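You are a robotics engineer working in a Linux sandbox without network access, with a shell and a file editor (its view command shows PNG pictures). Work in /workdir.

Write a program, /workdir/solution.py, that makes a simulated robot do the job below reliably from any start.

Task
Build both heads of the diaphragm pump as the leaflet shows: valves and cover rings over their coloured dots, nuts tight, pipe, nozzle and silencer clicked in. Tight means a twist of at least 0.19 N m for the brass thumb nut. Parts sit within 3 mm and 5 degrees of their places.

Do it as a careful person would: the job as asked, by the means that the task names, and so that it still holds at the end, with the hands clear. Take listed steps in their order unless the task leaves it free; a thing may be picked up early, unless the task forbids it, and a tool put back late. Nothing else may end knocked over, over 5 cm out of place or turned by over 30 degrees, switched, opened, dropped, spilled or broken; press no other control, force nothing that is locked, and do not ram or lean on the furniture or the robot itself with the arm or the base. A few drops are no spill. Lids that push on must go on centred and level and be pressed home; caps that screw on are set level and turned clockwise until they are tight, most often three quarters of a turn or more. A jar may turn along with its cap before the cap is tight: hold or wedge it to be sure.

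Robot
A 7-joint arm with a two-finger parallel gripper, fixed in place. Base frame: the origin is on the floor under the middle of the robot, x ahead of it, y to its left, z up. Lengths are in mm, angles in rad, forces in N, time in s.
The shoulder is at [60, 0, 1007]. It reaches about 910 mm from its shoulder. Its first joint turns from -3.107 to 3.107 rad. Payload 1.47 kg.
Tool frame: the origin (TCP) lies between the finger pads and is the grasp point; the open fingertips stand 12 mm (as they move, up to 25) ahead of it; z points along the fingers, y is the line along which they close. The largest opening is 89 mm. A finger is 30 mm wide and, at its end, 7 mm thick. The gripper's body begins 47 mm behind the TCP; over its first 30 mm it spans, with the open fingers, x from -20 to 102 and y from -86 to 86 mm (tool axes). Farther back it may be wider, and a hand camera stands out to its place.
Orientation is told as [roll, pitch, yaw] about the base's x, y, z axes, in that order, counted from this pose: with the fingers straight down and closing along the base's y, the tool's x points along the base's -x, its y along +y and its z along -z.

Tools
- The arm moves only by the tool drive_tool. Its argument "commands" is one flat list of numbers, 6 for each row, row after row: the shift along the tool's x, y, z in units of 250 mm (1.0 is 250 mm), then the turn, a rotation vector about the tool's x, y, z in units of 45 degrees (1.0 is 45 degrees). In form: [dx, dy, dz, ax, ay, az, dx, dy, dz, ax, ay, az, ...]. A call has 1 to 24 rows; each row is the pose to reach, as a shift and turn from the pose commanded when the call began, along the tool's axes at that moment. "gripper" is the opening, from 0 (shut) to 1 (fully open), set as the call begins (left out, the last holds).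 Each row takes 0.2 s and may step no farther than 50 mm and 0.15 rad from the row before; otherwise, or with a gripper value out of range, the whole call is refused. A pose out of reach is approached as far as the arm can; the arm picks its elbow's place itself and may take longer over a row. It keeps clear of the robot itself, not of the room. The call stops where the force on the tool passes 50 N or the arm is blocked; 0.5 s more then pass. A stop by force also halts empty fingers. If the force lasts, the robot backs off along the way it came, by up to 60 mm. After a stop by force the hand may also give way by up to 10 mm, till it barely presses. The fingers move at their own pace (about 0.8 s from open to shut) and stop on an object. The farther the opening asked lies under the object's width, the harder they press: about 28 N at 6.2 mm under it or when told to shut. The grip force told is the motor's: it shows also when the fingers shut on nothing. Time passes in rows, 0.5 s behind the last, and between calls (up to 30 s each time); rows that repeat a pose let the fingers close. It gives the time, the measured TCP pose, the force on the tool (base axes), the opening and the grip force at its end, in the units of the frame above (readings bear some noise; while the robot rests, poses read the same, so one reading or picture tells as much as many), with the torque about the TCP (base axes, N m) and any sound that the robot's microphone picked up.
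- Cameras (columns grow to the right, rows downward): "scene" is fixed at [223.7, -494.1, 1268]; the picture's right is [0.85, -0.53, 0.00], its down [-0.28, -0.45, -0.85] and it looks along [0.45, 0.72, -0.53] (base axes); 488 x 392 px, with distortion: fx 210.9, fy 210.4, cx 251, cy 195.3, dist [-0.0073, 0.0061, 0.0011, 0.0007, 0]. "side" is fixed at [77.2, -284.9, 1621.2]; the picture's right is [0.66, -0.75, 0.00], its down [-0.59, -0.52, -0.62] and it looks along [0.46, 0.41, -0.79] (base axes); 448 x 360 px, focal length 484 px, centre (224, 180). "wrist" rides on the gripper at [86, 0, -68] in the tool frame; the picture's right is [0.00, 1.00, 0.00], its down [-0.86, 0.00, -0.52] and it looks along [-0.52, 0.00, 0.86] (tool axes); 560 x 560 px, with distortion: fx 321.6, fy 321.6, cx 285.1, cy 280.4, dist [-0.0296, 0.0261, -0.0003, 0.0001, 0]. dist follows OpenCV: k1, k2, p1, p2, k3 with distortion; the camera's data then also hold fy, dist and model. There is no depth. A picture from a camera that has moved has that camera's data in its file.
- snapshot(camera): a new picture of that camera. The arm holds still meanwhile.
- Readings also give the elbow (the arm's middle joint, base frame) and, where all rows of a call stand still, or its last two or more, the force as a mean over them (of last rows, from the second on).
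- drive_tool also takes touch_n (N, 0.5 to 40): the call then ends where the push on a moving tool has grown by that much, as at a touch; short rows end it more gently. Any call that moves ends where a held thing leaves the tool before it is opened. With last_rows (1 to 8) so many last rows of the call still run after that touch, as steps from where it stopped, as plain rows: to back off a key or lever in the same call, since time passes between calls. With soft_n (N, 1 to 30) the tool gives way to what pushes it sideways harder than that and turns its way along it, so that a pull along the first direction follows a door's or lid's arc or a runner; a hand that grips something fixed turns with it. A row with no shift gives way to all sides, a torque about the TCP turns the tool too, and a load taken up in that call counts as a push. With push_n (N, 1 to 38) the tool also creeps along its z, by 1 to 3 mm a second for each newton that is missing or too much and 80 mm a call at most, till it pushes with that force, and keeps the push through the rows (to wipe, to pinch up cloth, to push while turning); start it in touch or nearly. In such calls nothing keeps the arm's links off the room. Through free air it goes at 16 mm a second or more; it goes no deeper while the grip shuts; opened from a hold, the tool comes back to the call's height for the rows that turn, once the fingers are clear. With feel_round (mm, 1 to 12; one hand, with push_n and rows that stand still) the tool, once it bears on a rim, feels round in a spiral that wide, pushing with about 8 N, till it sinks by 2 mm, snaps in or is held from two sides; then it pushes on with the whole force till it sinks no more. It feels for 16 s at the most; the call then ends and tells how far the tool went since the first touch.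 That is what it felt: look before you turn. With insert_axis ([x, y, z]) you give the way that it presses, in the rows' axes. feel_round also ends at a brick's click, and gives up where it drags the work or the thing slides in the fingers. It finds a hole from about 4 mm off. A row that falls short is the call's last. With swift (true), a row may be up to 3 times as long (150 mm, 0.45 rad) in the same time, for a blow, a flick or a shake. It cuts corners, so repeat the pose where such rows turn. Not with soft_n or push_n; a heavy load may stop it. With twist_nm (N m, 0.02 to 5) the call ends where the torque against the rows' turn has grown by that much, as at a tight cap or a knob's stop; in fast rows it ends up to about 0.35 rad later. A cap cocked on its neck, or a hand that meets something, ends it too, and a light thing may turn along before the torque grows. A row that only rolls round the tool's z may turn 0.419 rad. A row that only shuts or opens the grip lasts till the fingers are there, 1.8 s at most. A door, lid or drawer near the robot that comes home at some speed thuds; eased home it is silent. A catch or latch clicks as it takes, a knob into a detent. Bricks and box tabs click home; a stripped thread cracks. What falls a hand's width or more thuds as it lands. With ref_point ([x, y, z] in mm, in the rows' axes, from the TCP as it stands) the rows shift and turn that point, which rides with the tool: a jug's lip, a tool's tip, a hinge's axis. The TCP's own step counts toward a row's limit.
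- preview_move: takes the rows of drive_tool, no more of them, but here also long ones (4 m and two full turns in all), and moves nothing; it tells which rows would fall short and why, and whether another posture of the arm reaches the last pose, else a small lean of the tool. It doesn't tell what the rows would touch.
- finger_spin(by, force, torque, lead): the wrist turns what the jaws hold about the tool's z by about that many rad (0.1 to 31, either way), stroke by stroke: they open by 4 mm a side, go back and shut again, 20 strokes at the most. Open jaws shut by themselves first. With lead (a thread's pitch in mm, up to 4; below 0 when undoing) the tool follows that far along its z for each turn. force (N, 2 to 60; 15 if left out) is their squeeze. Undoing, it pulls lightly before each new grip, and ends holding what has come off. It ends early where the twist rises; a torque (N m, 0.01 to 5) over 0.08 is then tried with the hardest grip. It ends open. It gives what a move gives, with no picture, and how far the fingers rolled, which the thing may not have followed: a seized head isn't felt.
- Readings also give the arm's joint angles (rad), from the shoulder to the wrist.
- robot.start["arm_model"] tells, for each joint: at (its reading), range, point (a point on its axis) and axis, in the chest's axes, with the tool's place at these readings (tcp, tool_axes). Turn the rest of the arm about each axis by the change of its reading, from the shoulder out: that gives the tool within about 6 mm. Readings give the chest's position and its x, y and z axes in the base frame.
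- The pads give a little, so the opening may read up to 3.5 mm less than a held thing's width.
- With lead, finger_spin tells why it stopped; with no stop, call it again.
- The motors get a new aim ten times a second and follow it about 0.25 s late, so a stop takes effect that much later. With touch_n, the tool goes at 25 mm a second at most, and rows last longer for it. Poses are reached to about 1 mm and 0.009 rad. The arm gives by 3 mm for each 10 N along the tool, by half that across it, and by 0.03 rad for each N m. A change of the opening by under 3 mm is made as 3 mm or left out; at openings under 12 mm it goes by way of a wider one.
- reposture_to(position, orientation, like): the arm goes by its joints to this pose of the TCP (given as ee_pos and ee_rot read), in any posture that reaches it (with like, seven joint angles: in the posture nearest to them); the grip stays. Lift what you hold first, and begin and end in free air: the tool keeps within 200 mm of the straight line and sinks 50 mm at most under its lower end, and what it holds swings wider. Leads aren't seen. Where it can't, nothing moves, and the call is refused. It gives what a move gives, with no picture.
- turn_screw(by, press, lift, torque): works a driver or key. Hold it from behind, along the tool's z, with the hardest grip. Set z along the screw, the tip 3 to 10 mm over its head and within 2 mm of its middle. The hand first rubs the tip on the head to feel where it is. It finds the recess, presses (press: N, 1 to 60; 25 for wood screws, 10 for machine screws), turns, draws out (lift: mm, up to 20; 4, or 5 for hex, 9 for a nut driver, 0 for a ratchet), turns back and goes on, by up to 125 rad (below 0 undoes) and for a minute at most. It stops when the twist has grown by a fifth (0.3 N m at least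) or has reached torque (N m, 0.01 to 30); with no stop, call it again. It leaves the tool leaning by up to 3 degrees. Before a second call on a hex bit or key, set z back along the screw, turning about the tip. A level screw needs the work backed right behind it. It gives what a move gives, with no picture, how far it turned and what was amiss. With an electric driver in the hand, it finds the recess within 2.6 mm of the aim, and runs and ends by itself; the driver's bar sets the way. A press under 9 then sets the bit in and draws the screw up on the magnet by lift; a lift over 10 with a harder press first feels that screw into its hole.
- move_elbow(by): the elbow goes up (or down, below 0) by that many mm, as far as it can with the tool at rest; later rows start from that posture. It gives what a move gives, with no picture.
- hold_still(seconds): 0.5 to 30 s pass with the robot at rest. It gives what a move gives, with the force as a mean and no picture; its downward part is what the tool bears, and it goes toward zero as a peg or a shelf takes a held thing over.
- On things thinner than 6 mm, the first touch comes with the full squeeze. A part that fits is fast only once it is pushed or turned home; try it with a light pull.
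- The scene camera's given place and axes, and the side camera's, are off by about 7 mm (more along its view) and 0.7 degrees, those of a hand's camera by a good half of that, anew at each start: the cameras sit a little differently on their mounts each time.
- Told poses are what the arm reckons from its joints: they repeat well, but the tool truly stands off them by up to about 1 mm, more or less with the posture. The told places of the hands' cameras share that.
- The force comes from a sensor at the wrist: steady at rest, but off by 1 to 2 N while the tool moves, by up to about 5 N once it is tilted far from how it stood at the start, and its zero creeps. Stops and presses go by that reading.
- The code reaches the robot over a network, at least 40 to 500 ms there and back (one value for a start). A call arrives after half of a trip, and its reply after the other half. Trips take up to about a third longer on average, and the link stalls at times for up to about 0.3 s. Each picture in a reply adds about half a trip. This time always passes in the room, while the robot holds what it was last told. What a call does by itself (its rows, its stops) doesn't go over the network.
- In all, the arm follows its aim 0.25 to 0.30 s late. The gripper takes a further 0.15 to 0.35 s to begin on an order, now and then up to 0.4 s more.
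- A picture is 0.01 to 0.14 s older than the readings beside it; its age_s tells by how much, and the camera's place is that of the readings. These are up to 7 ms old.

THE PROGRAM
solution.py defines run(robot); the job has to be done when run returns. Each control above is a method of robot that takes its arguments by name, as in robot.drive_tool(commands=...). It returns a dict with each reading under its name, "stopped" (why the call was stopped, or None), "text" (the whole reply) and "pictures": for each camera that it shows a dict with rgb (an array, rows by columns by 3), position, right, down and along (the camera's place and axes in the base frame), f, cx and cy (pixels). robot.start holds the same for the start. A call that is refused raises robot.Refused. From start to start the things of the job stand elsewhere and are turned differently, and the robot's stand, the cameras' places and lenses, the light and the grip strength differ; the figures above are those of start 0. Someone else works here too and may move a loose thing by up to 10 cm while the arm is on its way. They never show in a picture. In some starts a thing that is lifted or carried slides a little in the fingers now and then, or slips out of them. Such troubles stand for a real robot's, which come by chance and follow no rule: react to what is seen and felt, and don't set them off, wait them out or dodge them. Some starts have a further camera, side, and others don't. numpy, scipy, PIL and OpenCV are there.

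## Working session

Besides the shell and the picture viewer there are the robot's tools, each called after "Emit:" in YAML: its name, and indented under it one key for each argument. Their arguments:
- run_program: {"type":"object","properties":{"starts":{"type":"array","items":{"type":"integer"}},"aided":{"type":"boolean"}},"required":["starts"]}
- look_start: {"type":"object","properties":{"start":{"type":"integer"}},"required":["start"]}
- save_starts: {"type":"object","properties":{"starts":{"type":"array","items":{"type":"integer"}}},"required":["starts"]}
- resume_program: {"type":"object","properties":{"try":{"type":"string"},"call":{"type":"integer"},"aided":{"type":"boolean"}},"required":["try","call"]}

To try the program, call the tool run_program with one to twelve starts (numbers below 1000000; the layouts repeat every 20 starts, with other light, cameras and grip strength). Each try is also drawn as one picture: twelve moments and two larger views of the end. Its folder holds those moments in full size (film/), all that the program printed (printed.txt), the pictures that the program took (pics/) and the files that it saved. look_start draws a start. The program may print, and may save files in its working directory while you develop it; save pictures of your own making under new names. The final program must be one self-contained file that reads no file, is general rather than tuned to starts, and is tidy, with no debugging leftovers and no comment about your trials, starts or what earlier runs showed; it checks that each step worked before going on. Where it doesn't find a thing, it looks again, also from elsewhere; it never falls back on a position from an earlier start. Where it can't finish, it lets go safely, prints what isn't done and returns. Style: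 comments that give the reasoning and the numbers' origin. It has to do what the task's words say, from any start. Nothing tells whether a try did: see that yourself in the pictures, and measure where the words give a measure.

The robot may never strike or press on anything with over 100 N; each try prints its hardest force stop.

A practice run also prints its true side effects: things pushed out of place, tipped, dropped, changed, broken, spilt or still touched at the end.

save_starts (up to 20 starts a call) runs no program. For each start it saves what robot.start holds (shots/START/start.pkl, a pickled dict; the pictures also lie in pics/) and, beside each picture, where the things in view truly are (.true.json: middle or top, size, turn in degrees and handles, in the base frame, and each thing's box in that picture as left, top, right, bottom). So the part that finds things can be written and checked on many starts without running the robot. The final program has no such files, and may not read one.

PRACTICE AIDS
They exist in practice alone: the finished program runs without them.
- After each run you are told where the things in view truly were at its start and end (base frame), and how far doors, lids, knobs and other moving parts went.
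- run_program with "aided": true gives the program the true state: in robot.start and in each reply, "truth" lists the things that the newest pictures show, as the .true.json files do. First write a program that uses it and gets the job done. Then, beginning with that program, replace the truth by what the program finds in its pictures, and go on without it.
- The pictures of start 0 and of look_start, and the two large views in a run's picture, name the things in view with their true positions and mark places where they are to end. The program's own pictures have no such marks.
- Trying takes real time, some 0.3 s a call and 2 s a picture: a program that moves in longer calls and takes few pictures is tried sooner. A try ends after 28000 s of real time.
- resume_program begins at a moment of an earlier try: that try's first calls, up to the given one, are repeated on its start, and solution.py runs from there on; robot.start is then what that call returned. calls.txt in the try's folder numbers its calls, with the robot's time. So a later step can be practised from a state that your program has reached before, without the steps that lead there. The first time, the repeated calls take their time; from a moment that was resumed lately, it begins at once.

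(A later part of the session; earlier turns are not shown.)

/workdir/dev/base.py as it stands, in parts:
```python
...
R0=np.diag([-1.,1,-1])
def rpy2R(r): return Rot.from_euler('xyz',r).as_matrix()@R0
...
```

Emit:
run_program:
  starts: [1]
  aided: true

```text
start 1: the program ran to its end; ended at 97 s after 57 calls; force stops 0; side effects: none; picture: runs/005_start1/film.png
truly, at the start (base frame, mm): pump crankcase middle [461.0, -58.0, 784.0], turned 10.0 degrees; black diaphragm middle [528.0, 257.0, 736.0], turned -90.0 degrees; cream valve block middle [323.0, -260.0, 732.0], turned 5.0 degrees; green check valve middle [405.0, 187.0, 730.0], turned -120.0 degrees; red check valve middle [351.0, 87.0, 730.0], turned -10.0 degrees; blue head cover middle [492.0, -326.0, 734.0], turned -111.0 degrees; black diaphragm middle [528.0, 193.0, 736.0], turned -90.0 degrees; cream valve block middle [304.0, -88.0, 732.0], turned 178.0 degrees; green check valve middle [337.0, 188.0, 730.0], turned 90.0 degrees; red check valve middle [287.0, -8.0, 730.0], turned -11.0 degrees; silver head cover middle [477.0, -224.0, 734.0], turned -97.0 degrees; brass thumb nut middle [654.0, 244.0, 727.0], turned 161.0 degrees; brass thumb nut middle [608.0, 150.0, 727.0], turned -106.0 degrees; brass thumb nut middle [401.0, 251.0, 727.0], turned -159.0 degrees; brass thumb nut middle [297.0, 168.0, 727.0], turned -117.0 degrees; copper bridge pipe middle [473.0, 174.0, 751.0], turned -90.0 degrees
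truly, at the end (base frame, mm): pump crankcase middle [461.0, -58.0, 784.0], turned 10.0 degrees; black diaphragm middle [528.0, 257.0, 736.0], turned -90.0 degrees; cream valve block middle [323.0, -260.0, 732.0], turned 5.0 degrees; green check valve middle [405.0, 187.0, 730.0], turned -120.0 degrees; red check valve middle [351.0, 87.0, 730.0], turned -10.0 degrees; blue head cover middle [492.0, -326.0, 734.0], turned -111.0 degrees; black diaphragm middle [528.0, 193.0, 736.0], turned -90.0 degrees; cream valve block middle [304.0, -88.0, 732.0], turned 178.0 degrees; green check valve middle [337.0, 188.0, 730.0], turned 90.0 degrees; red check valve middle [287.0, -8.0, 730.0], turned -11.0 degrees; silver head cover middle [477.0, -224.0, 734.0], turned -97.0 degrees; brass thumb nut middle [654.0, 244.0, 727.0], turned 161.0 degrees; brass thumb nut middle [608.0, 150.0, 727.0], turned -106.0 degrees; brass thumb nut middle [401.0, 251.0, 727.0], turned -159.0 degrees; brass thumb nut middle [297.0, 168.0, 727.0], turned -117.0 degrees; copper bridge pipe middle [473.0, 174.0, 751.0], turned -90.0 degrees
0.03, 0.019, -0.199, 2.114, 0.002, 1.009, -0.23] [117.0, -12.0, 1298.9]
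c3 [470.5, -148.0, 935.8] [-0.002, 0.0, 1.569] [-0.113, -0.079, -0.229, 2.22, -0.021, 0.995, 1.243] [86.8, -14.9, 1303.1]
c4 [431.9, -125.8, 936.2] [-0.005, 0.0, 0.503] [-0.19, -0.225, -0.129, 2.37, -0.038, 0.991, 2.344] [43.8, -4.1, 1304.1]
c5 [463.5, -67.3, 936.9] [0.005, 0.532, 1.745] [-0.01, -0.194, 0.086, 2.41, -0.634, 0.977, 1.85] [54.9, 4.8, 1305.0]
c6 [487.5, -209.1, 894.5] [-0.005, -0.396, 1.738] [-0.305, 0.312, -0.316, 1.859, 0.391, 1.295, 0.618] [186.0, -56.8, 1270.1]
c7 [381.4, -165.5, 936.5] [0.0, -0.298, 0.604] [-0.37, -0.422, -0.237, 2.58, 0.236, 0.876, 1.805] [-12.9, 15.1, 1294.9]
t0 [484.7, 213.7, 837.4] [0.004, 0.0, -0.499] [0.483, 0.201, -0.019, 2.196, 0.009, 0.744, -2.183] [157.8, 50.0, 1284.0]
t1 [499.6, 166.3, 833.0] [0.003, 0.537, -1.571] [0.223, 0.187, -0.038, 2.293, 0.848, 0.745, -2.047] [163.9, 22.2, 1285.2]
t2 [500.4, 223.6, 838.4] [0.0, 0.004, -1.569] [0.63, 0.255, -0.168, 2.122, 0.065, 0.768, -1.148] [165.1, 66.1, 1276.8]
t3 [500.8, 187.6, 837.9] [-0.002, 0.004, 1.573] [0.967, 0.251, -0.576, 2.178, 0.192, 0.761, 1.833] [149.0, 78.9, 1280.1]
t4 [567.4, 205.3, 828.0] [0.002, -0.3, -3.141] [0.552, 0.649, -0.271, 1.527, 0.264, 1.285, 0.197] [253.0, 102.0, 1210.1]
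t5 [535.2, 140.3, 799.4] [0.0, -0.401, 3.138] [0.478, 0.616, -0.284, 1.681, 0.257, 1.276, 0.089] [253.1, 84.0, 1217.0]
t6 [465.8, 266.9, 803.4] [0.002, -0.402, -0.503] [0.649, 0.264, 0.026, 2.278, -0.749, 0.569, -1.332] [160.0, 77.9, 1276.1]
n0 [416.0, 224.1, 777.3] [0.002, 0.005, -0.4] [0.326, 0.202, 0.225, 2.429, -0.079, 0.52, -2.126] [159.0, 46.1, 1284.0]
n1 [397.2, 231.0, 780.1] [-0.002, -0.401, -0.396] [0.623, 0.131, 0.047, 2.55, -0.969, 0.436, -1.192] [131.8, 55.1, 1290.9]
n2 [364.6, 79.5, 777.7] [0.005, -0.005, -0.504] [0.4, -0.094, -0.152, 2.808, -0.035, 0.421, -2.356] [84.9, 2.1, 1304.1]
b0 [326.7, -260.1, 812.6] [0.002, -0.004, -0.003] [-1.063, -0.037, 0.291, 2.59, 0.026, 0.586, 2.351] [92.0, -27.1, 1302.0]
b1 [360.3, -260.3, 801.8] [-0.005, 0.543, -0.005] [-0.918, 0.394, 0.38, 2.065, -0.436, 1.232, 2.871] [170.9, -114.1, 1259.0]
b2 [323.8, -257.1, 812.3] [-0.004, -0.002, 1.574] [-1.047, -0.049, 0.278, 2.606, 0.03, 0.583, 0.771] [90.0, -24.0, 1302.1]
s0 [483.9, -238.1, 885.4] [-0.004, 0.541, 1.564] [-0.777, 0.091, 0.438, 2.276, -0.833, 0.775, 1.843] [128.1, -35.9, 1294.9]
s1 [483.9, -292.5, 851.4] [0.0, 0.002, 1.571] [-1.059, 0.326, 0.485, 2.019, -0.202, 0.843, 1.112] [148.9, -108.0, 1269.8]
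```

```bash
cd /workdir; cat > dev/mos.py <<'EOF'
import sys,pickle,cv2,numpy as np
def load(f):
    d=pickle.load(open(f,'rb')); return d['pic']['rgb'][:,:,::-1].copy()
def mosaic(ims,cols,out='/workdir/tmp/a.png',labels=None):
    ims=[np.ascontiguousarray(i) for i in ims]
    if labels:
        for i,l in zip(ims,labels): cv2.putText(i,str(l),(4,16),0,0.55,(0,255,255),2)
    while len(ims)%cols: ims.append(np.zeros_like(ims[0]))
    cv2.imwrite(out,np.vstack([np.hstack(ims[i:i+cols]) for i in range(0,len(ims),cols)]))
if __name__=='__main__':
    d=sys.argv[1]; names=sys.argv[3:]
    mosaic([load(f'{d}/{n}.pkl') for n in names],int(sys.argv[2]),labels=names)
EOF
python3 dev/mos.py runs/005_start1 3 c0 c2 c3 c5 c6 c7; cp tmp/a.png tmp/b.png;  python3 dev/mos.py runs/005_start1 3 t0 t1 t2 t4 t5 t6
```

```text
(no output)
```

View /workdir/tmp/b.png

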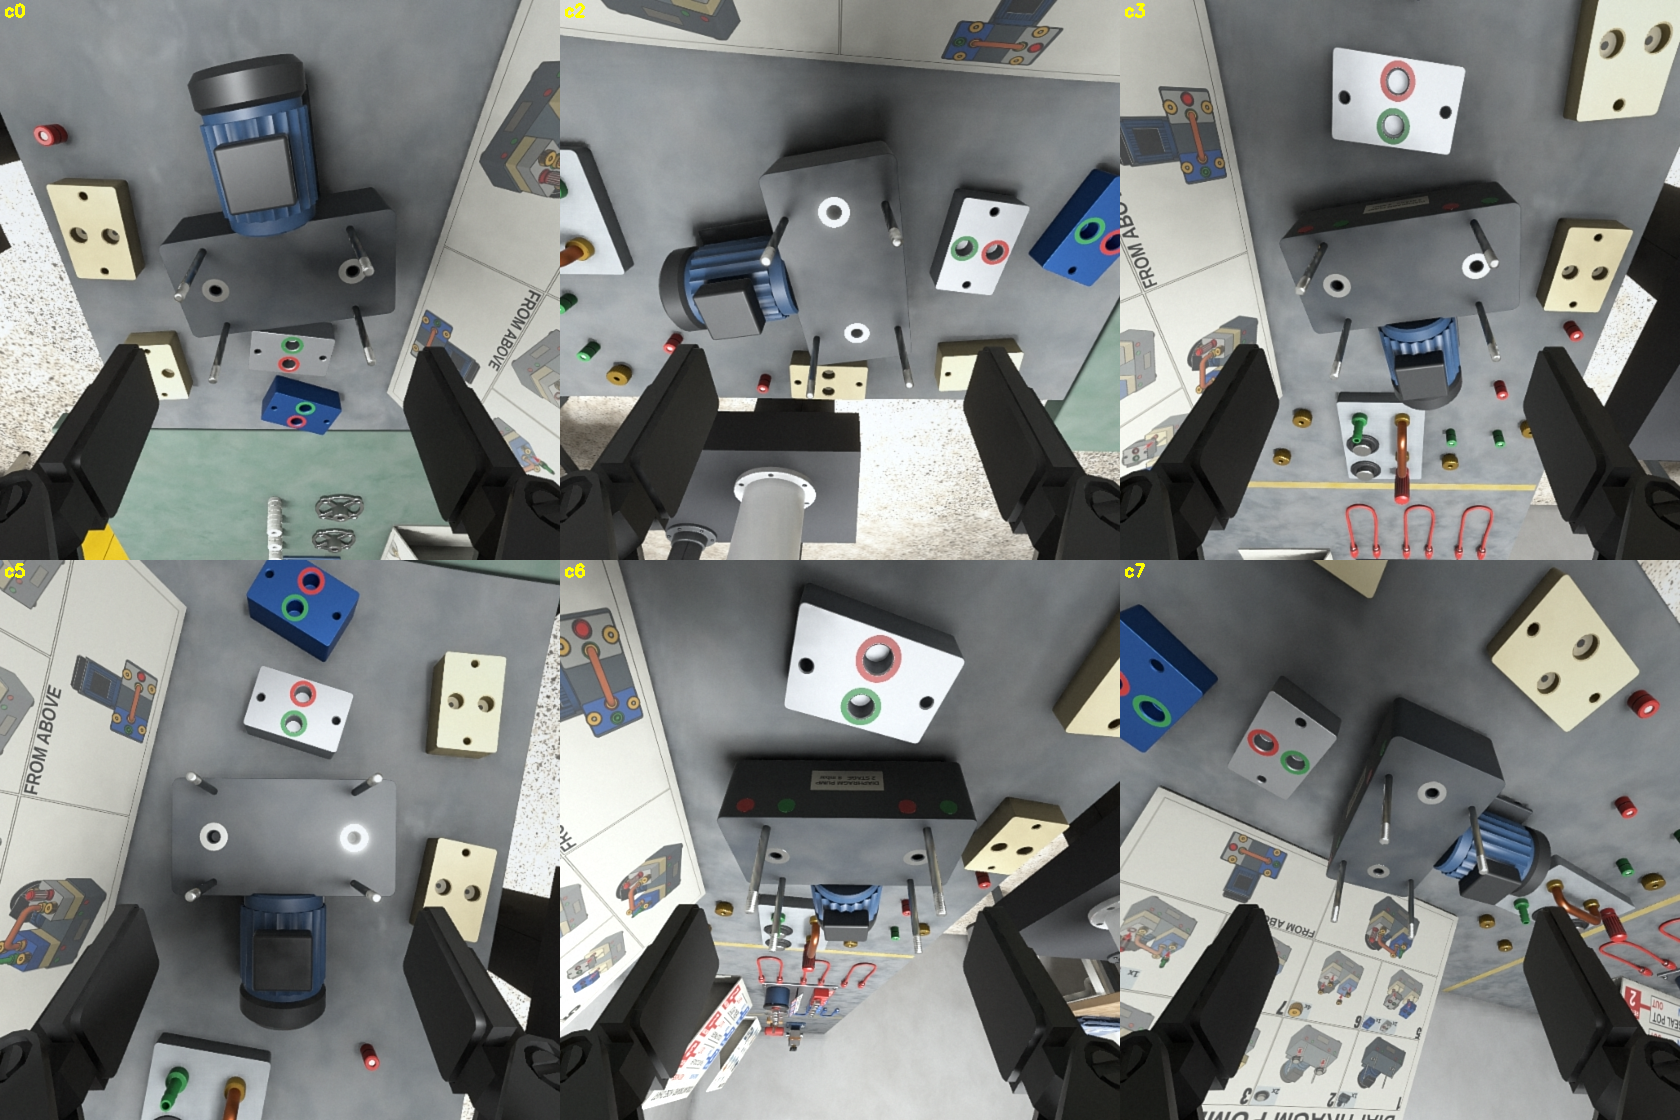

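View /workdir/tmp/a.png

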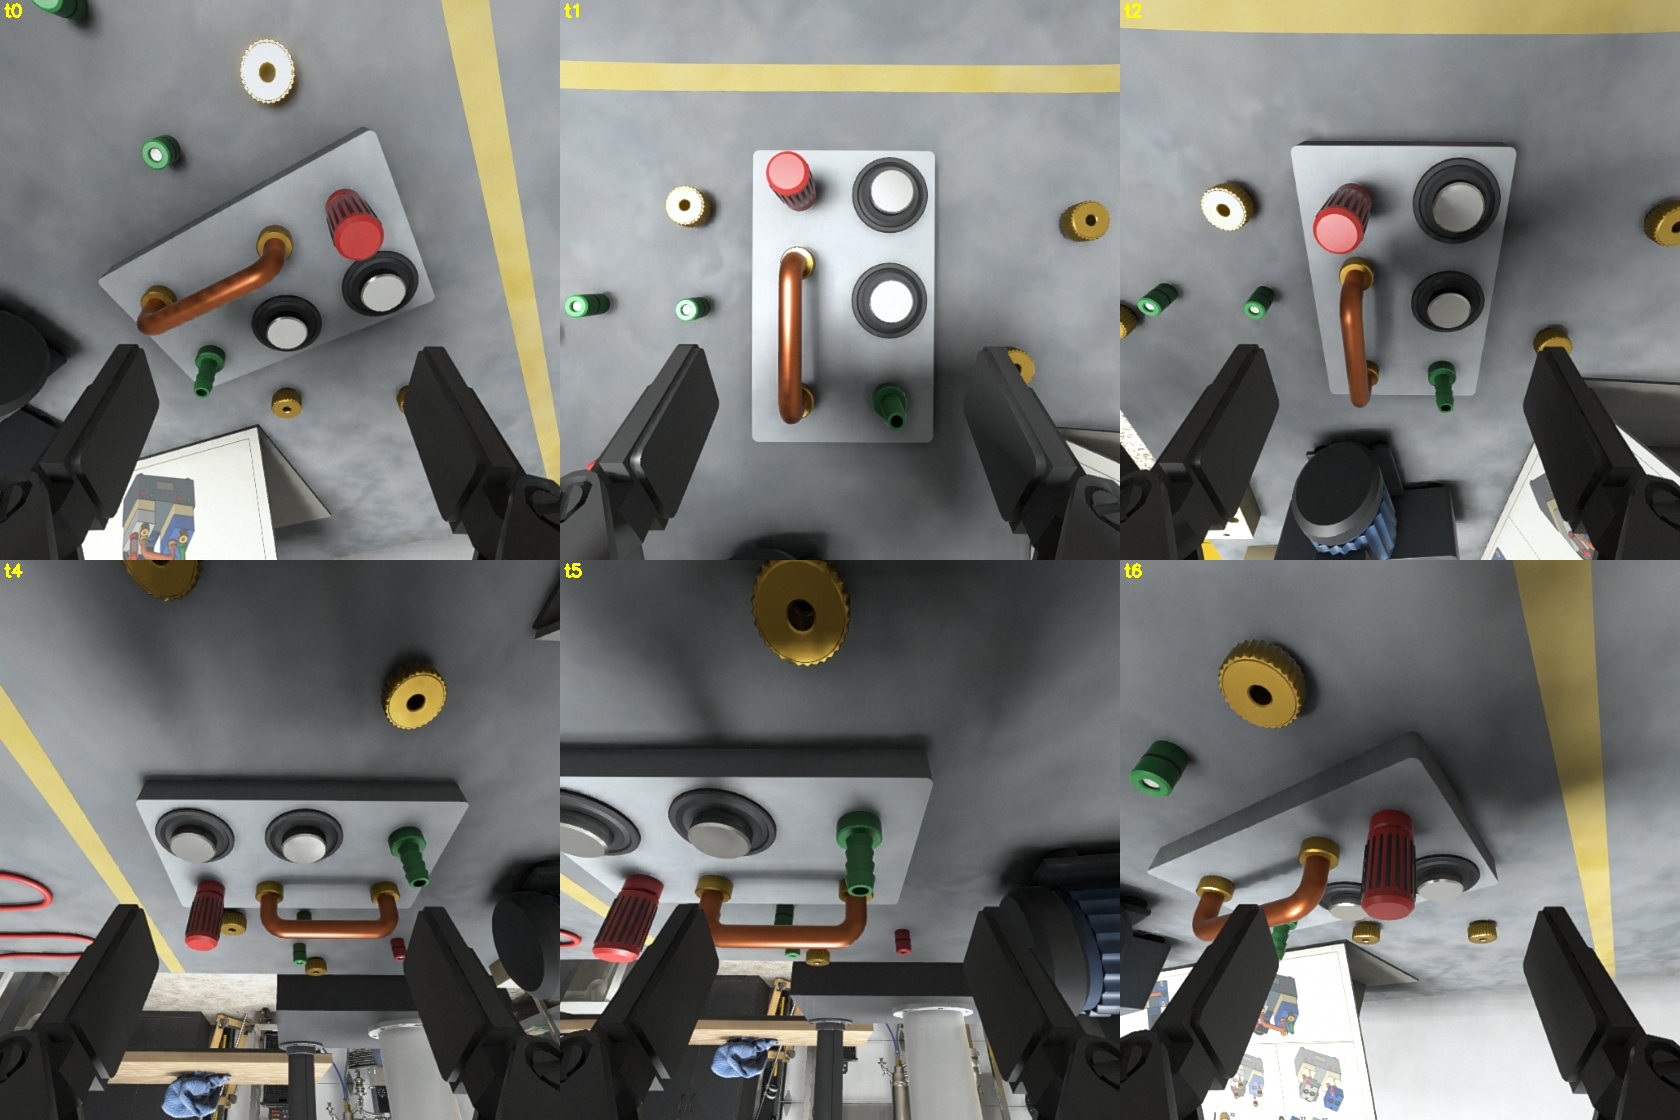

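```bash
cd /workdir; python3 - <<'EOF'
import sys; sys.path.insert(0,'dev')
from mos import *
def c(n,x,y,w,s): 
    im=load(f'runs/005_start1/{n}.pkl'); return cv2.resize(im[y:y+w,x:x+w],(560,560),interpolation=cv2.INTER_CUBIC)
mosaic([c('n0',180,170,220,0),c('n1',180,170,220,0),c('n2',220,210,140,0),c('b0',150,150,280,0),c('b1',150,150,280,0),c('s1',130,90,340,0)],3)
EOF
```

```text
(no output)
```

View /workdir/tmp/a.png

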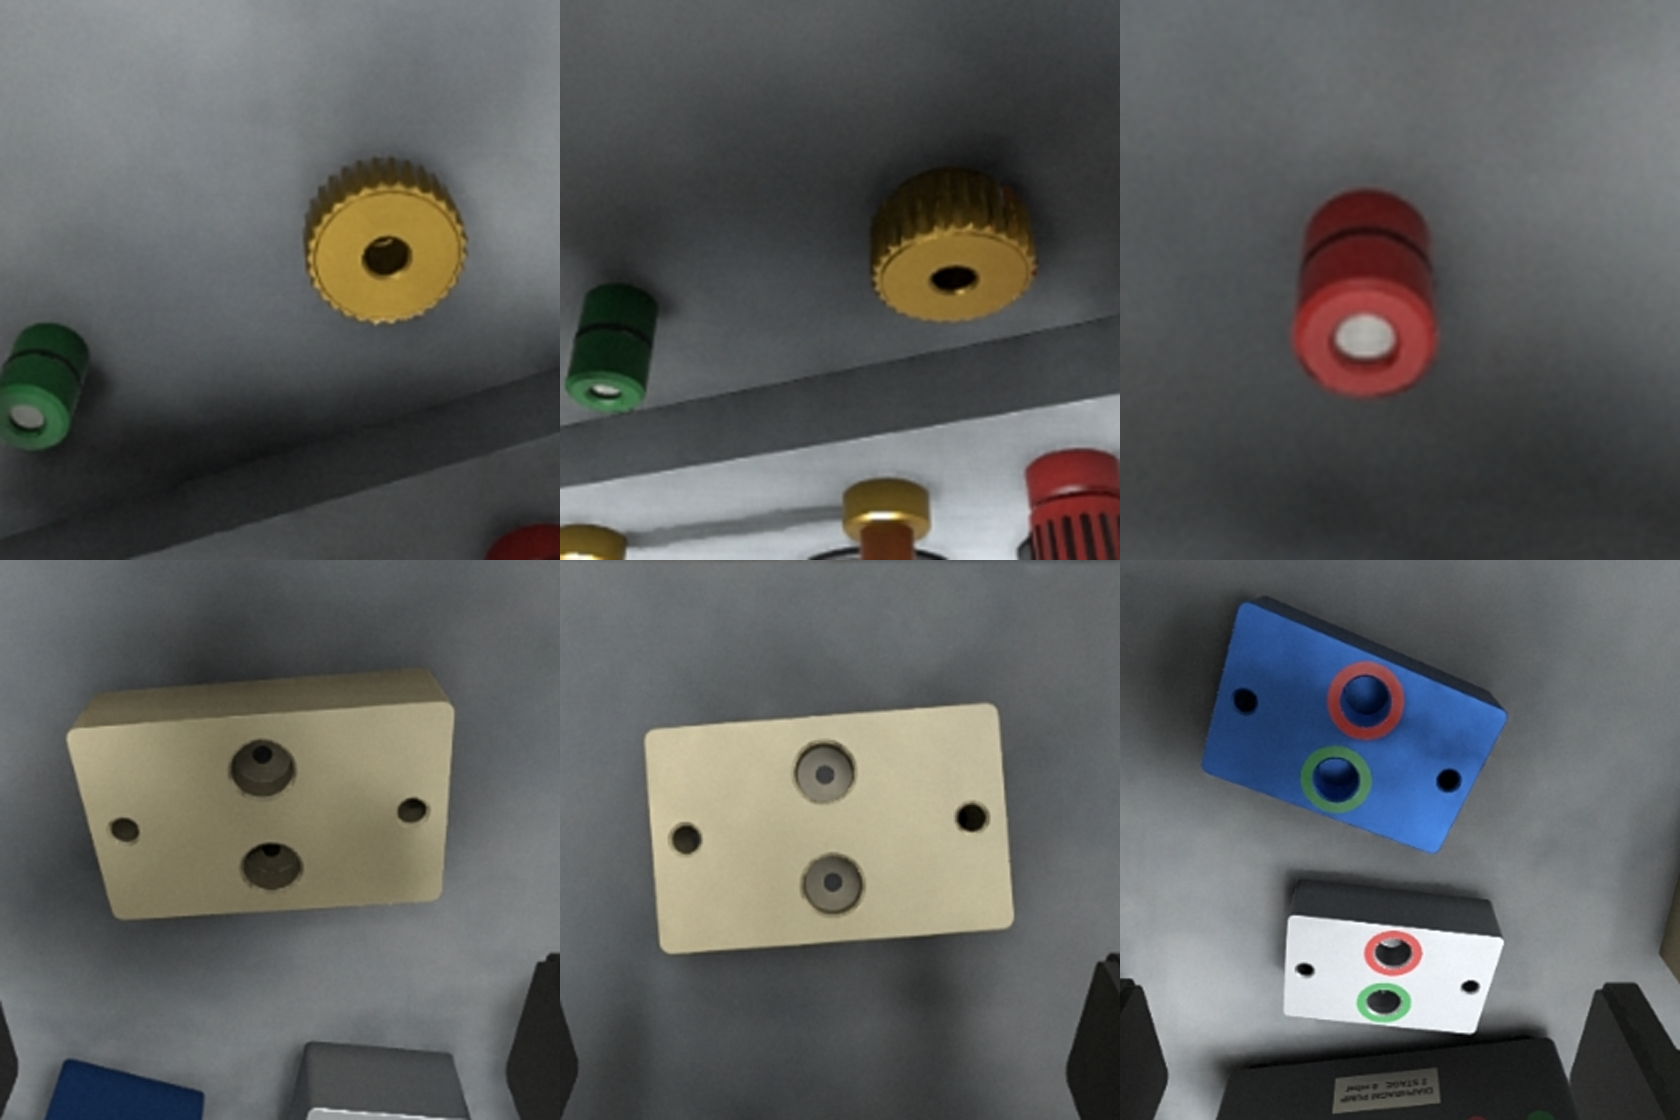

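```bash
cd /workdir; python3 - <<'EOF'
import sys; sys.path.insert(0,'dev')
from base import *
from mos import mosaic
np.set_printoptions(precision=4,suppress=True,linewidth=200)
ims=[]
for s in range(20):
    st=pickle.load(open(f'shots/{s}/start.pkl','rb')); p=st['pictures']['wrist']; R=rpy2R(st['ee_rot'])
    if s<8: print(s,(R.T@(p['position']-st['ee_pos'])).round(1),R.T@p['right'],R.T@p['along'],p['f'],p.get('fy'),p['cx'],p['cy'],p.get('dist'))
    ims.append(cv2.resize(p['rgb'][:,:,::-1],(360,360),interpolation=cv2.INTER_AREA))
mosaic(ims,5)
import glob
P=[];A=[]
for f in glob.glob('runs/005_start1/*.pkl'):
    d=pickle.load(open(f,'rb')); p=d['pic']; o=d['o']; 
    if not P: print(o)
    o=d['last'] if 'ee_rot' not in o else o
    R=rpy2R(o['ee_rot']); P.append(R.T@(p['position']-o['ee_pos'])); A.append(np.r_[R.T@p['right'],R.T@p['along']])
print(np.mean(P,0),np.std(P,0),np.mean(A,0),np.std(A,0))
EOF
```

```text
0 [ 85.5   0.1 -68.5] [-0.      1.      0.0009] [-0.5178 -0.0007  0.8555] 321.6 321.6 285.1 280.4 [-0.0296  0.0261 -0.0003  0.0001  0.    ]
1 [ 85.3   0.5 -68.7] [ 0.001   1.     -0.0001] [-0.5169  0.0006  0.856 ] 321.6 321.6 285.1 280.4 [-0.0296  0.0261 -0.0003  0.0001  0.    ]
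2 [ 87.1  -1.1 -68.4] [-0.0011  1.     -0.0001] [-0.5181 -0.0005  0.8553] 321.6 321.6 285.1 280.4 [-0.0296  0.0261 -0.0003  0.0001  0.    ]
3 [ 86.4  -0.1 -66.3] [-0.0016  1.      0.0016] [-0.5173 -0.0022  0.8558] 321.6 321.6 285.1 280.4 [-0.0296  0.0261 -0.0003  0.0001  0.    ]
4 [ 87.2  -0.5 -68.4] [-0.0016  1.      0.0013] [-0.5176 -0.002   0.8556] 321.6 321.6 285.1 280.4 [-0.0296  0.0261 -0.0003  0.0001  0.    ]
5 [ 87.1  -0.3 -68.6] [-0.0014  1.      0.0011] [-0.5167 -0.0017  0.8562] 321.6 321.6 285.1 280.4 [-0.0296  0.0261 -0.0003  0.0001  0.    ]
6 [ 86.5   1.  -68.4] [-0.0003  1.     -0.0011] [-0.5178  0.0008  0.8555] 321.6 321.6 285.1 280.4 [-0.0296  0.0261 -0.0003  0.0001  0.    ]
7 [ 85.8   0.7 -68.1] [0.0012 1.     0.0003] [-0.5176  0.0004  0.8557] 321.6 321.6 285.1 280.4 [-0.0296  0.0261 -0.0003  0.0001  0.    ]
{'stopped': None, 'text': 'taken', 'taken': '', 'truth': [{'name': 'pump crankcase', 'centre': [461.0, -58.0, 784.0], 'size': [176.0, 192.0, 128.0], 'yaw': 10.0, 'tilt': 0, 'foot_top_z': [720.0, 848.0]}, {'name': 'black diaphragm', 'centre': [528.0, 257.0, 736.0], 'size': [46.0, 46.0, 23.0], 'yaw': -90.0, 'tilt': 0, 'foot_top_z': [725.0, 748.0]}, {'name': 'cream valve block', 'centre': [323.0, -260.0, 732.0], 'size': [56.0, 88.0, 24.0], 'yaw': 5.0, 'tilt': 0, 'foot_top_z': [720.0, 744.0]}, {'name': 'green check valve', 'centre': [405.0, 187.0, 730.0], 'size': [14.0, 14.0, 20.0], 'yaw': -120.0, 'tilt': 0, 'foot_top_z': [720.0, 740.0]}, {'name': 'red check valve', 'centre': [351.0, 87.0, 730.0], 'size': [14.0, 14.0, 20.0], 'yaw': -10.0, 'tilt': 0, 'foot_top_z': [720.0, 740.0]}, {'name': 'blue head cover', 'centre': [492.0, -326.0, 734.0], 'size': [56.0, 88.0, 28.0], 'yaw': -111.0, 'tilt': 0, 'foot_top_z': [720.0, 748.0]}, {'name': 'black diaphragm', 'centre':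 [528.0, 193.0, 736.0], 'size': [46.0, 46.0, 23.0], 'yaw': -90.0, 'tilt': 0, 'foot_top_z': [725.0, 748.0]}, {'name': 'cream valve block', 'centre': [304.0, -88.0, 732.0], 'size': [56.0, 88.0, 24.0], 'yaw': 178.0, 'tilt': 0, 'foot_top_z': [720.0, 744.0]}, {'name': 'green check valve', 'centre': [337.0, 188.0, 730.0], 'size': [14.0, 14.0, 20.0], 'yaw': 90.0, 'tilt': 0, 'foot_top_z': [720.0, 740.0]}, {'name': 'red check valve', 'centre': [287.0, -8.0, 730.0], 'size': [14.0, 14.0, 20.0], 'yaw': -11.0, 'tilt': 0, 'foot_top_z': [720.0, 740.0]}, {'name': 'silver head cover', 'centre': [477.0, -224.0, 734.0], 'size': [56.0, 88.0, 28.0], 'yaw': -97.0, 'tilt': 0, 'foot_top_z': [720.0, 748.0]}, {'name': 'brass thumb nut', 'centre': [654.0, 244.0, 727.0], 'size': [25.0, 25.0, 15.0], 'yaw': 161.0, 'tilt': 0, 'foot_top_z': [720.0, 735.0]}, {'name': 'brass thumb nut', 'centre': [608.0, 150.0, 727.0], 'size': [25.0, 25.0, 15.0], 'yaw': -106.0, 'tilt': 0, 'foot_top_z': [720.0, 735.0]}, {'name': 'brass thumb nut', 'centre': [401.0, 251.0, 727.0], 'size': [25.0, 25.0, 15.0], 'yaw': -159.0, 'tilt': 0, 'foot_top_z': [720.0, 735.0]}, {'name': 'brass thumb nut', 'centre': [297.0, 168.0, 727.0], 'size': [25.0, 25.0, 15.0], 'yaw': -117.0, 'tilt': 0, 'foot_top_z': [720.0, 735.0]}, {'name': 'copper bridge pipe', 'centre': [473.0, 174.0, 751.0], 'size': [102.0, 20.0, 53.0], 'yaw': -90.0, 'tilt': 0, 'foot_top_z': [724.0, 777.0]}]}
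[ 86.2557   0.0556 -68.6179] [0.7935 1.039  0.2595] [ 0.0009  1.     -0.0002 -0.5174  0.0006  0.8558] [0.0008 0.     0.001  0.0006 0.0009 0.0004]
```

View /workdir/tmp/a.png

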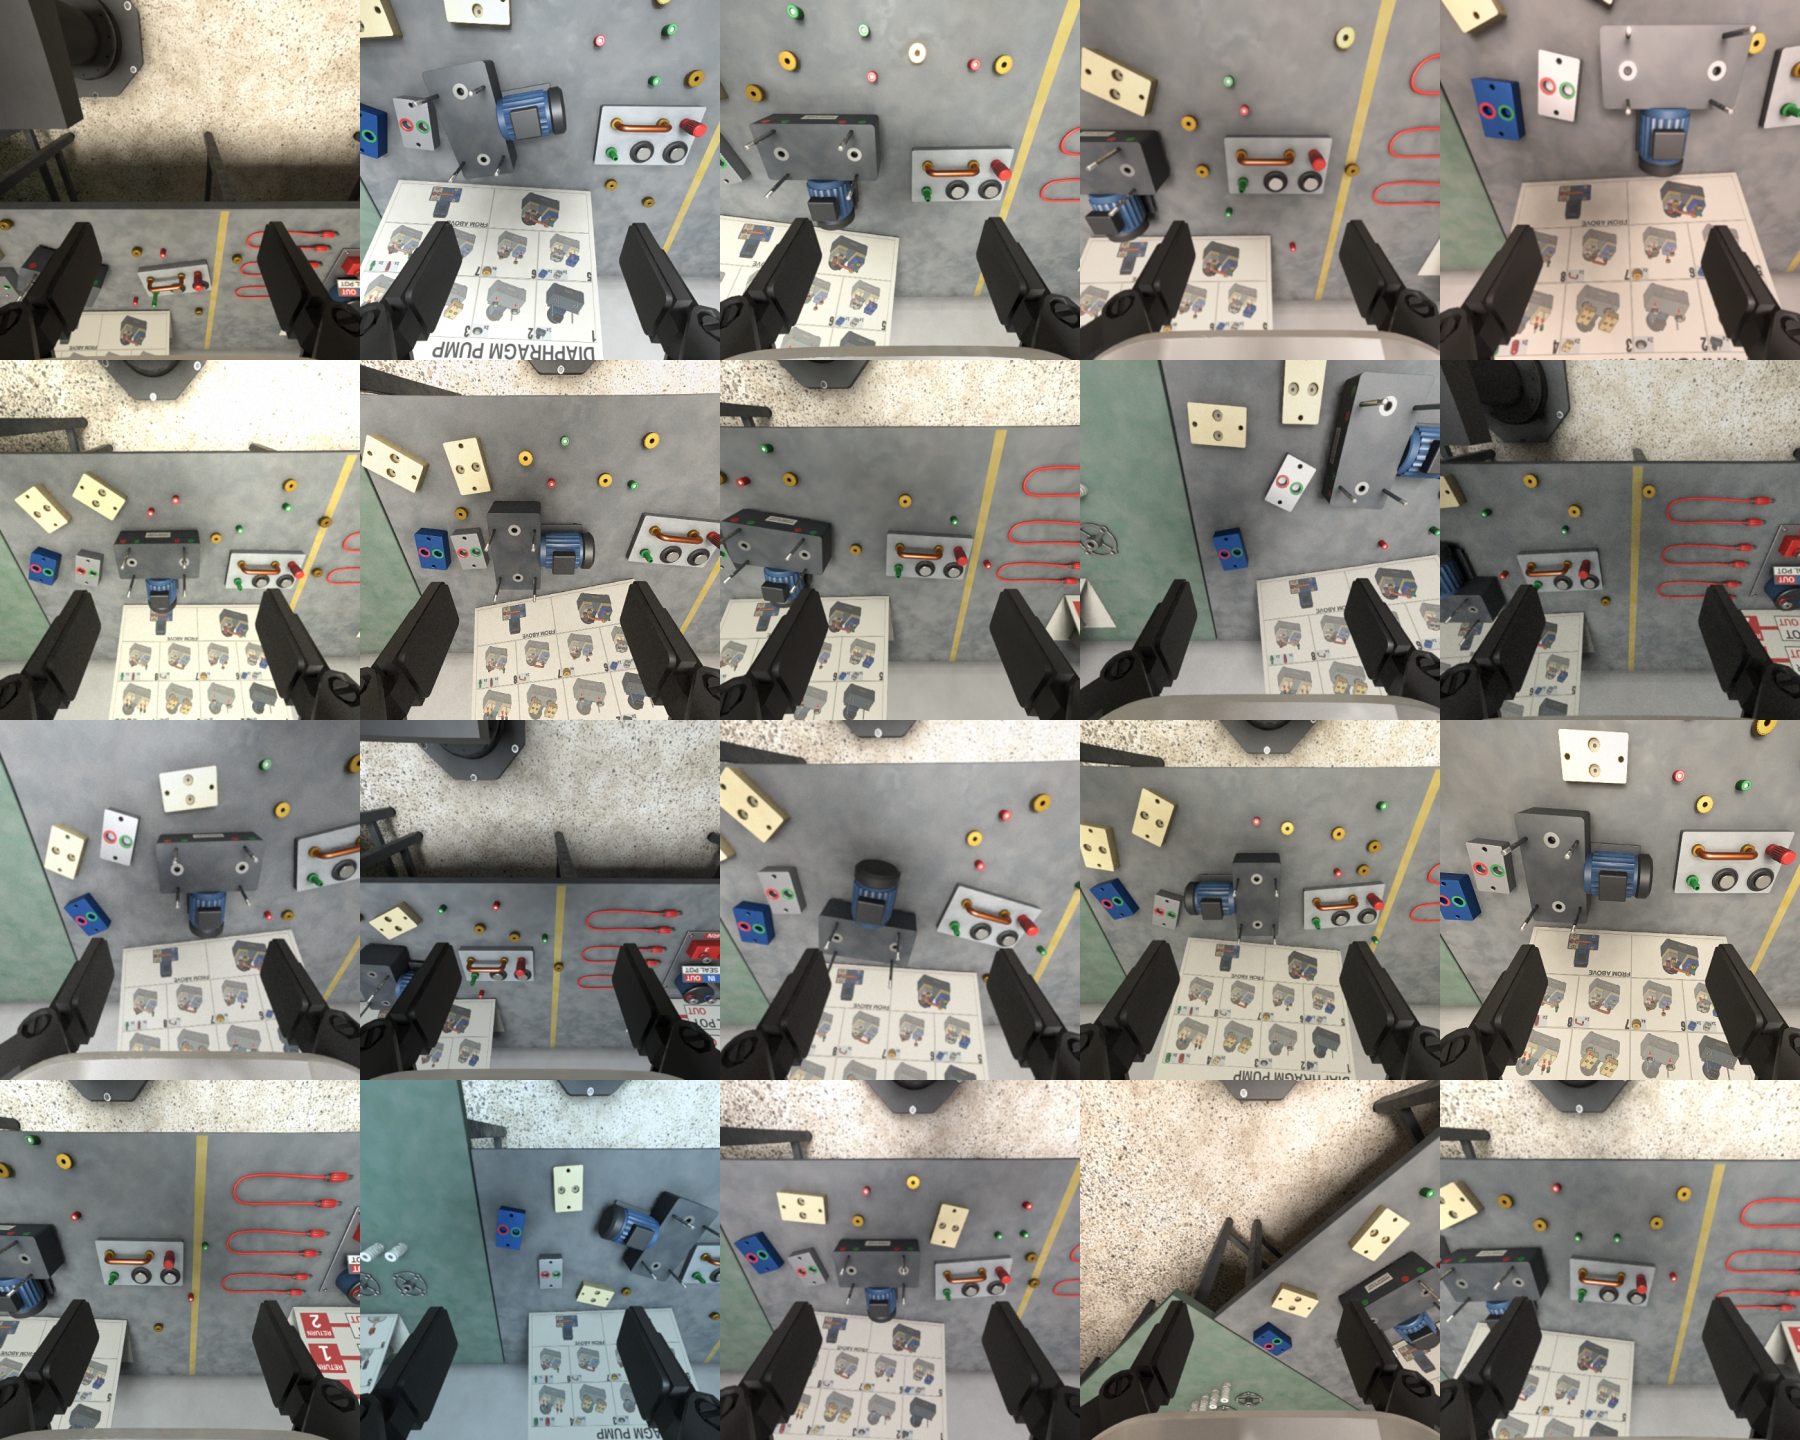

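```bash
cd /workdir; python3 - <<'EOF'
import sys; sys.path.insert(0,'dev')
from base import *
np.set_printoptions(precision=2,suppress=True,linewidth=200)
import glob
A=[];b=[];N=[]
for f in sorted(glob.glob('runs/005_start1/*.pkl')):
    d=pickle.load(open(f,'rb')); p=d['pic']; o=d['last']
    R=rpy2R(o['ee_rot']); A.append(np.c_[R,np.eye(3)]); b.append(p['position']-o['ee_pos']); N.append((f[-6:-4],o['ee_rot'],R,p))
x=np.linalg.lstsq(np.vstack(A),np.concatenate(b),rcond=None)[0]; print(x)
M=np.array([[0,1,0],[-0.8557,0,-0.5175],[-0.5175,0,0.8557]]).T
for a,bb,n in zip(A,b,N):
    C=np.c_[n[3]['right'],n[3]['down'],n[3]['along']]
    print(n[0],n[1],bb-a@x, 1000*Rot.from_matrix(C@M.T@n[2].T).as_rotvec())
EOF
```

```text
[ 86.58   0.01 -67.48   1.14   0.61   1.17]
b0 [0.002, -0.004, -0.003] [0.1  0.15 0.3 ] [0.66 0.09 0.01]
b1 [-0.005, 0.543, -0.005] [-0.19  0.14 -0.38] [ 0.63 -0.99  1.52]
b2 [-0.004, -0.002, 1.574] [-0.04  0.1   0.12] [-0.35  0.72  1.06]
c0 [0.0, 0.0, -1.573] [-0.15  0.11 -0.05] [ 0.17 -1.63  1.  ]
c1 [0.003, -0.002, -0.794] [-0.32 -0.22  0.02] [ 1.87 -1.42  0.33]
c2 [0.002, 0.0, -3.142] [ 0.18  0.3  -0.25] [ 0.79 -0.8   2.63]
c3 [-0.002, 0.0, 1.569] [ 0.06 -0.14 -0.05] [-0.09 -0.27  2.15]
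c4 [-0.005, 0.0, 0.503] [-0.02  0.12 -0.05] [0.5  0.71 1.11]
c5 [0.005, 0.532, 1.745] [-0.06 -0.3  -0.04] [ 0.58 -0.4  -0.46]
c6 [-0.005, -0.396, 1.738] [ 0.37 -0.63  0.27] [ 0.24 -2.37  1.17]
c7 [0.0, -0.298, 0.604] [ 0.19 -0.27 -0.05] [ 0.94 -0.23  0.71]
n0 [0.002, 0.005, -0.4] [-0.26 -0.08  0.32] [0.53 0.53 1.54]
n1 [-0.002, -0.401, -0.396] [0.24 0.14 0.1 ] [ 0.74 -0.91  1.27]
n2 [0.005, -0.005, -0.504] [ 0.22  0.4  -0.01] [-0.21  0.21 -0.25]
s0 [-0.004, 0.541, 1.564] [-0.29  0.05  0.1 ] [ 0.34 -0.86 -0.37]
s1 [0.0, 0.002, 1.571] [ 0.15  0.33 -0.02] [1.06 0.01 0.77]
t0 [0.004, 0.0, -0.499] [0.3  0.18 0.25] [0.27 0.43 0.86]
t1 [0.003, 0.537, -1.571] [ 0.04 -0.09 -0.04] [ 1.22 -1.43  0.95]
t2 [0.0, 0.004, -1.569] [-0.1  -0.32 -0.3 ] [ 0.67 -0.7   0.17]
t3 [-0.002, 0.004, 1.573] [-0.09 -0.11 -0.09] [ 1.17 -1.41  0.99]
t4 [0.002, -0.3, -3.141] [-0.3  -0.1  -0.15] [ 1.79 -0.86  0.02]
t5 [0.0, -0.401, 3.138] [0.01 0.18 0.1 ] [ 0.54 -1.6   1.03]
t6 [0.002, -0.402, -0.503] [-0.05  0.06 -0.1 ] [0.85 0.77 0.82]
```

```bash
cd /workdir; cat > dev/vis.py <<'EOF'
import numpy as np, cv2, pickle
from scipy.spatial.transform import Rotation as Rot
from scipy.optimize import least_squares
def rz(a): c,s=np.cos(a),np.sin(a); return np.array([[c,-s,0],[s,c,0],[0,0,1.]])
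def unit(v): return v/np.linalg.norm(v,axis=-1,keepdims=True)
class View:
    def __init__(s,pic,cal=np.zeros(6)):
        s.img=pic['rgb'].astype(np.float32); s.pic=pic
        s.p0=np.array(pic['position'],float); s.R0=Rot.from_matrix(np.c_[pic['right'],pic['down'],pic['along']]).as_matrix(); s.setcal(cal)
        s.k=pic.get('dist',np.zeros(5)); s.f=np.array([pic['f'],pic.get('fy',pic['f'])]); s.c=np.array([pic['cx'],pic['cy']])+OFF
    def setcal(s,cal):
        s.p=s.p0+s.R0@cal[:3]; s.R=s.R0@Rot.from_rotvec(cal[3:6]).as_matrix()
    def project(s,P):
        q=(P-s.p)@s.R; z=np.maximum(q[...,2],1e-3); x,y=q[...,0]/z,q[...,1]/z; r2=x*x+y*y; k1,k2,p1,p2,k3=s.k
        g=1+r2*(k1+r2*(k2+r2*k3))
        return np.stack([x*g+2*p1*x*y+p2*(r2+2*x*x),y*g+p1*(r2+2*y*y)+2*p2*x*y],-1)*s.f+s.c
    def ray(s,uv):
        K=np.array([[s.f[0],0,s.c[0]],[0,s.f[1],s.c[1]],[0,0,1]])
        n=cv2.undistortPoints(np.array(uv,float).reshape(-1,1,2),K,np.array(s.k)).reshape(-1,2)
        return np.c_[n,np.ones(len(n))]@s.R.T
    def back(s,uv,z):
        d=s.ray(uv); return s.p+d*((z-s.p[2])/d[:,2])[:,None]
    def sample(s,uv):
        return cv2.remap(s.img,uv[...,0].astype(np.float32),uv[...,1].astype(np.float32),cv2.INTER_CUBIC,borderMode=cv2.BORDER_REPLICATE)
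OFF=0.0
def ring(x,y,z,r,n=None):
    n=n or max(16,int(r*3)); a=np.arange(n)*2*np.pi/n; c,s=np.cos(a),np.sin(a)
    return np.c_[x+r*c,y+r*s,np.full(n,float(z))],np.c_[-s,c,0*c],np.zeros(n)
def line(a,b,r=0.,n=None):
    a,b=np.array(a,float),np.array(b,float); n=n or max(3,int(np.linalg.norm(b-a)/2.5)); t=(np.arange(n)+.5)[:,None]/n
    return a+(b-a)*t,np.tile(unit(b-a),(n,1)),np.full(n,float(r))
def tube(a,b,r,n=None): return [line(a,b,r,n),line(b,a,r,n)]
def rect(hx,hy,z,c=4,n=None,x=0,y=0):
    return [line((x-hx+c,y+s*hy,z),(x+hx-c,y+s*hy,z),n=n) for s in(-1,1)]+[line((x+s*hx,y-hy+c,z),(x+s*hx,y+hy-c,z),n=n) for s in(-1,1)]
def box(lo,hi): return ('box',np.array(lo,float),np.array(hi,float))
def cyl(x,y,z0,z1,r): return ('cyl',np.array([x-r,y-r,z0],float),np.array([x+r,y+r,z1],float))
def hits(solids,P,C,grow):
    d=C-P; d=np.where(np.abs(d)<1e-9,1e-9,d); out=np.zeros(len(P),bool)
    for kind,lo,hi in solids:
        t0,t1=(lo-grow-P)/d,(hi+grow-P)/d; a,b=np.minimum(t0,t1).max(1),np.maximum(t0,t1).min(1)
        if kind=='cyl':
            q=P[:,:2]-(lo+hi)[:2]/2; r=(hi[0]-lo[0])/2+grow; A=(d[:,:2]**2).sum(1); B=(q*d[:,:2]).sum(1); D=B*B-A*((q*q).sum(1)-r*r)
            sq=np.sqrt(np.maximum(D,0)); a=np.maximum(a,(-B-sq)/A); b=np.minimum(b,(-B+sq)/A)
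        out|=np.minimum(b,1)>np.maximum(a,0)
    return out
class Shape:
    def __init__(s,edges,solids):
        s.P,s.T,s.r=(np.concatenate([e[i] for e in edges]) for i in range(3)); s.solids=solids
        s.id=np.concatenate([np.full(len(e[0]),i) for i,e in enumerate(edges)])
    def points(s,C):
        v=C-s.P; v=v-s.T*(v*s.T).sum(1)[:,None]; d=np.linalg.norm(v,axis=1)[:,None]; v=v/d; k=s.r[:,None]/d
        return s.P+s.r[:,None]*(v*k+np.cross(s.T,v)*np.sqrt(np.maximum(1-k*k,0)))
def find_edges(view,uv,nrm,reach):
    t=np.arange(-reach-1.5,reach+1.51,0.5); tan=nrm[:,::-1]*[1,-1]
    prof=sum(view.sample(uv[:,None]+t[None,:,None]*nrm[:,None]+k*tan[:,None]) for k in(-1,0,1))/3
    prof=np.sqrt(np.maximum(prof,0)+8)*20
    g=np.linalg.norm(prof[:,2:]-prof[:,:-2],axis=2)/np.sqrt(3); t=t[1:-1]
    m=g[:,1:-1]; pk=(m>=g[:,:-2])&(m>g[:,2:])
    sc=np.where(pk,np.sqrt(m)*np.exp(-0.5*(t[1:-1]/(0.8*reach))**2),0); i=sc.argmax(1); j=np.arange(len(uv))
    a,b,c=g[j,i],g[j,i+1],g[j,i+2]
    off=t[i+1]+0.25*(a-c)/np.minimum(a-2*b+c,-1e-6)
    return np.clip(off,-reach-1,reach+1),np.where(sc[j,i]>0,b,0)
EOF
python3 - <<'EOF'
import sys; sys.path.insert(0,'dev')
from vis import *
np.set_printoptions(precision=1,suppress=True,linewidth=200)
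V={n:View(pickle.load(open(f'runs/005_start1/{n}.pkl','rb'))['pic']) for n in 'c0 c2 c3 c5 c6 c7 t0 t1 t2 t4 t5 t6 n0 n1'.split()}
def tri(*obs):
    A=np.zeros((3,3));b=np.zeros(3)
    for n,u,v in obs:
        d=unit(V[n].ray([u,v])[0]);M=np.eye(3)-np.outer(d,d);A+=M;b+=M@V[n].p
    return np.linalg.solve(A,b)
print('bore',tri(('c0',215,290),('c2',297,333),('c3',356,266),('c5',354,277)),tri(('c0',352,270),('c2',274,212),('c3',216,285),('c5',213,276)))
print('stud',tri(('c0',179,296),('c5',373,338)),tri(('c5',191,217),('c0',371,360)))
for uv in [(175,219),(394,219),(171,335),(397,335)]: print(V['c5'].back(uv,777))
print('tray',[V['t1'].back(uv,736) for uv in [(193,151),(375,151),(192,442),(373,442)]])
print('sil',tri(('t0',358,237),('t1',228,172),('t2',219,233)),'noz',tri(('t0',201,391),('t1',337,421),('t2',325,407)),'dia',tri(('t0',383,293),('t1',332,191),('t2',338,207)))
print('traycorner',tri(('t0',371,129),('t1',193,151),('t2',171,146)))
print('nut',tri(('t0',267,72),('t1',125,205),('t2',103,210)))
EOF
```

```text
bore [ 416.6 -115.5  787.1] [526.1 -97.5 786.6]
stud [411.5 -79.3 849.3] [ 531.1 -132.1  848.9]
[[ 567.7 -137.8  777. ]]
[[ 390.9 -168.5  777. ]]
[[555.1 -43.4 777. ]]
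[[371.8 -75.  777. ]]
tray [array([[443.9, 286.4, 736. ]]), array([[557.7, 286.5, 736. ]]), array([[442.8, 104. , 736. ]]), array([[556.7, 103.7, 736. ]])]
sil [473.4 257.8 780.4] noz [527.9 132.6 770.7] dia [528.8 257.9 748.5]
traycorner [444.9 285.3 737.5]
nut [401.2 252.6 735.9]
```

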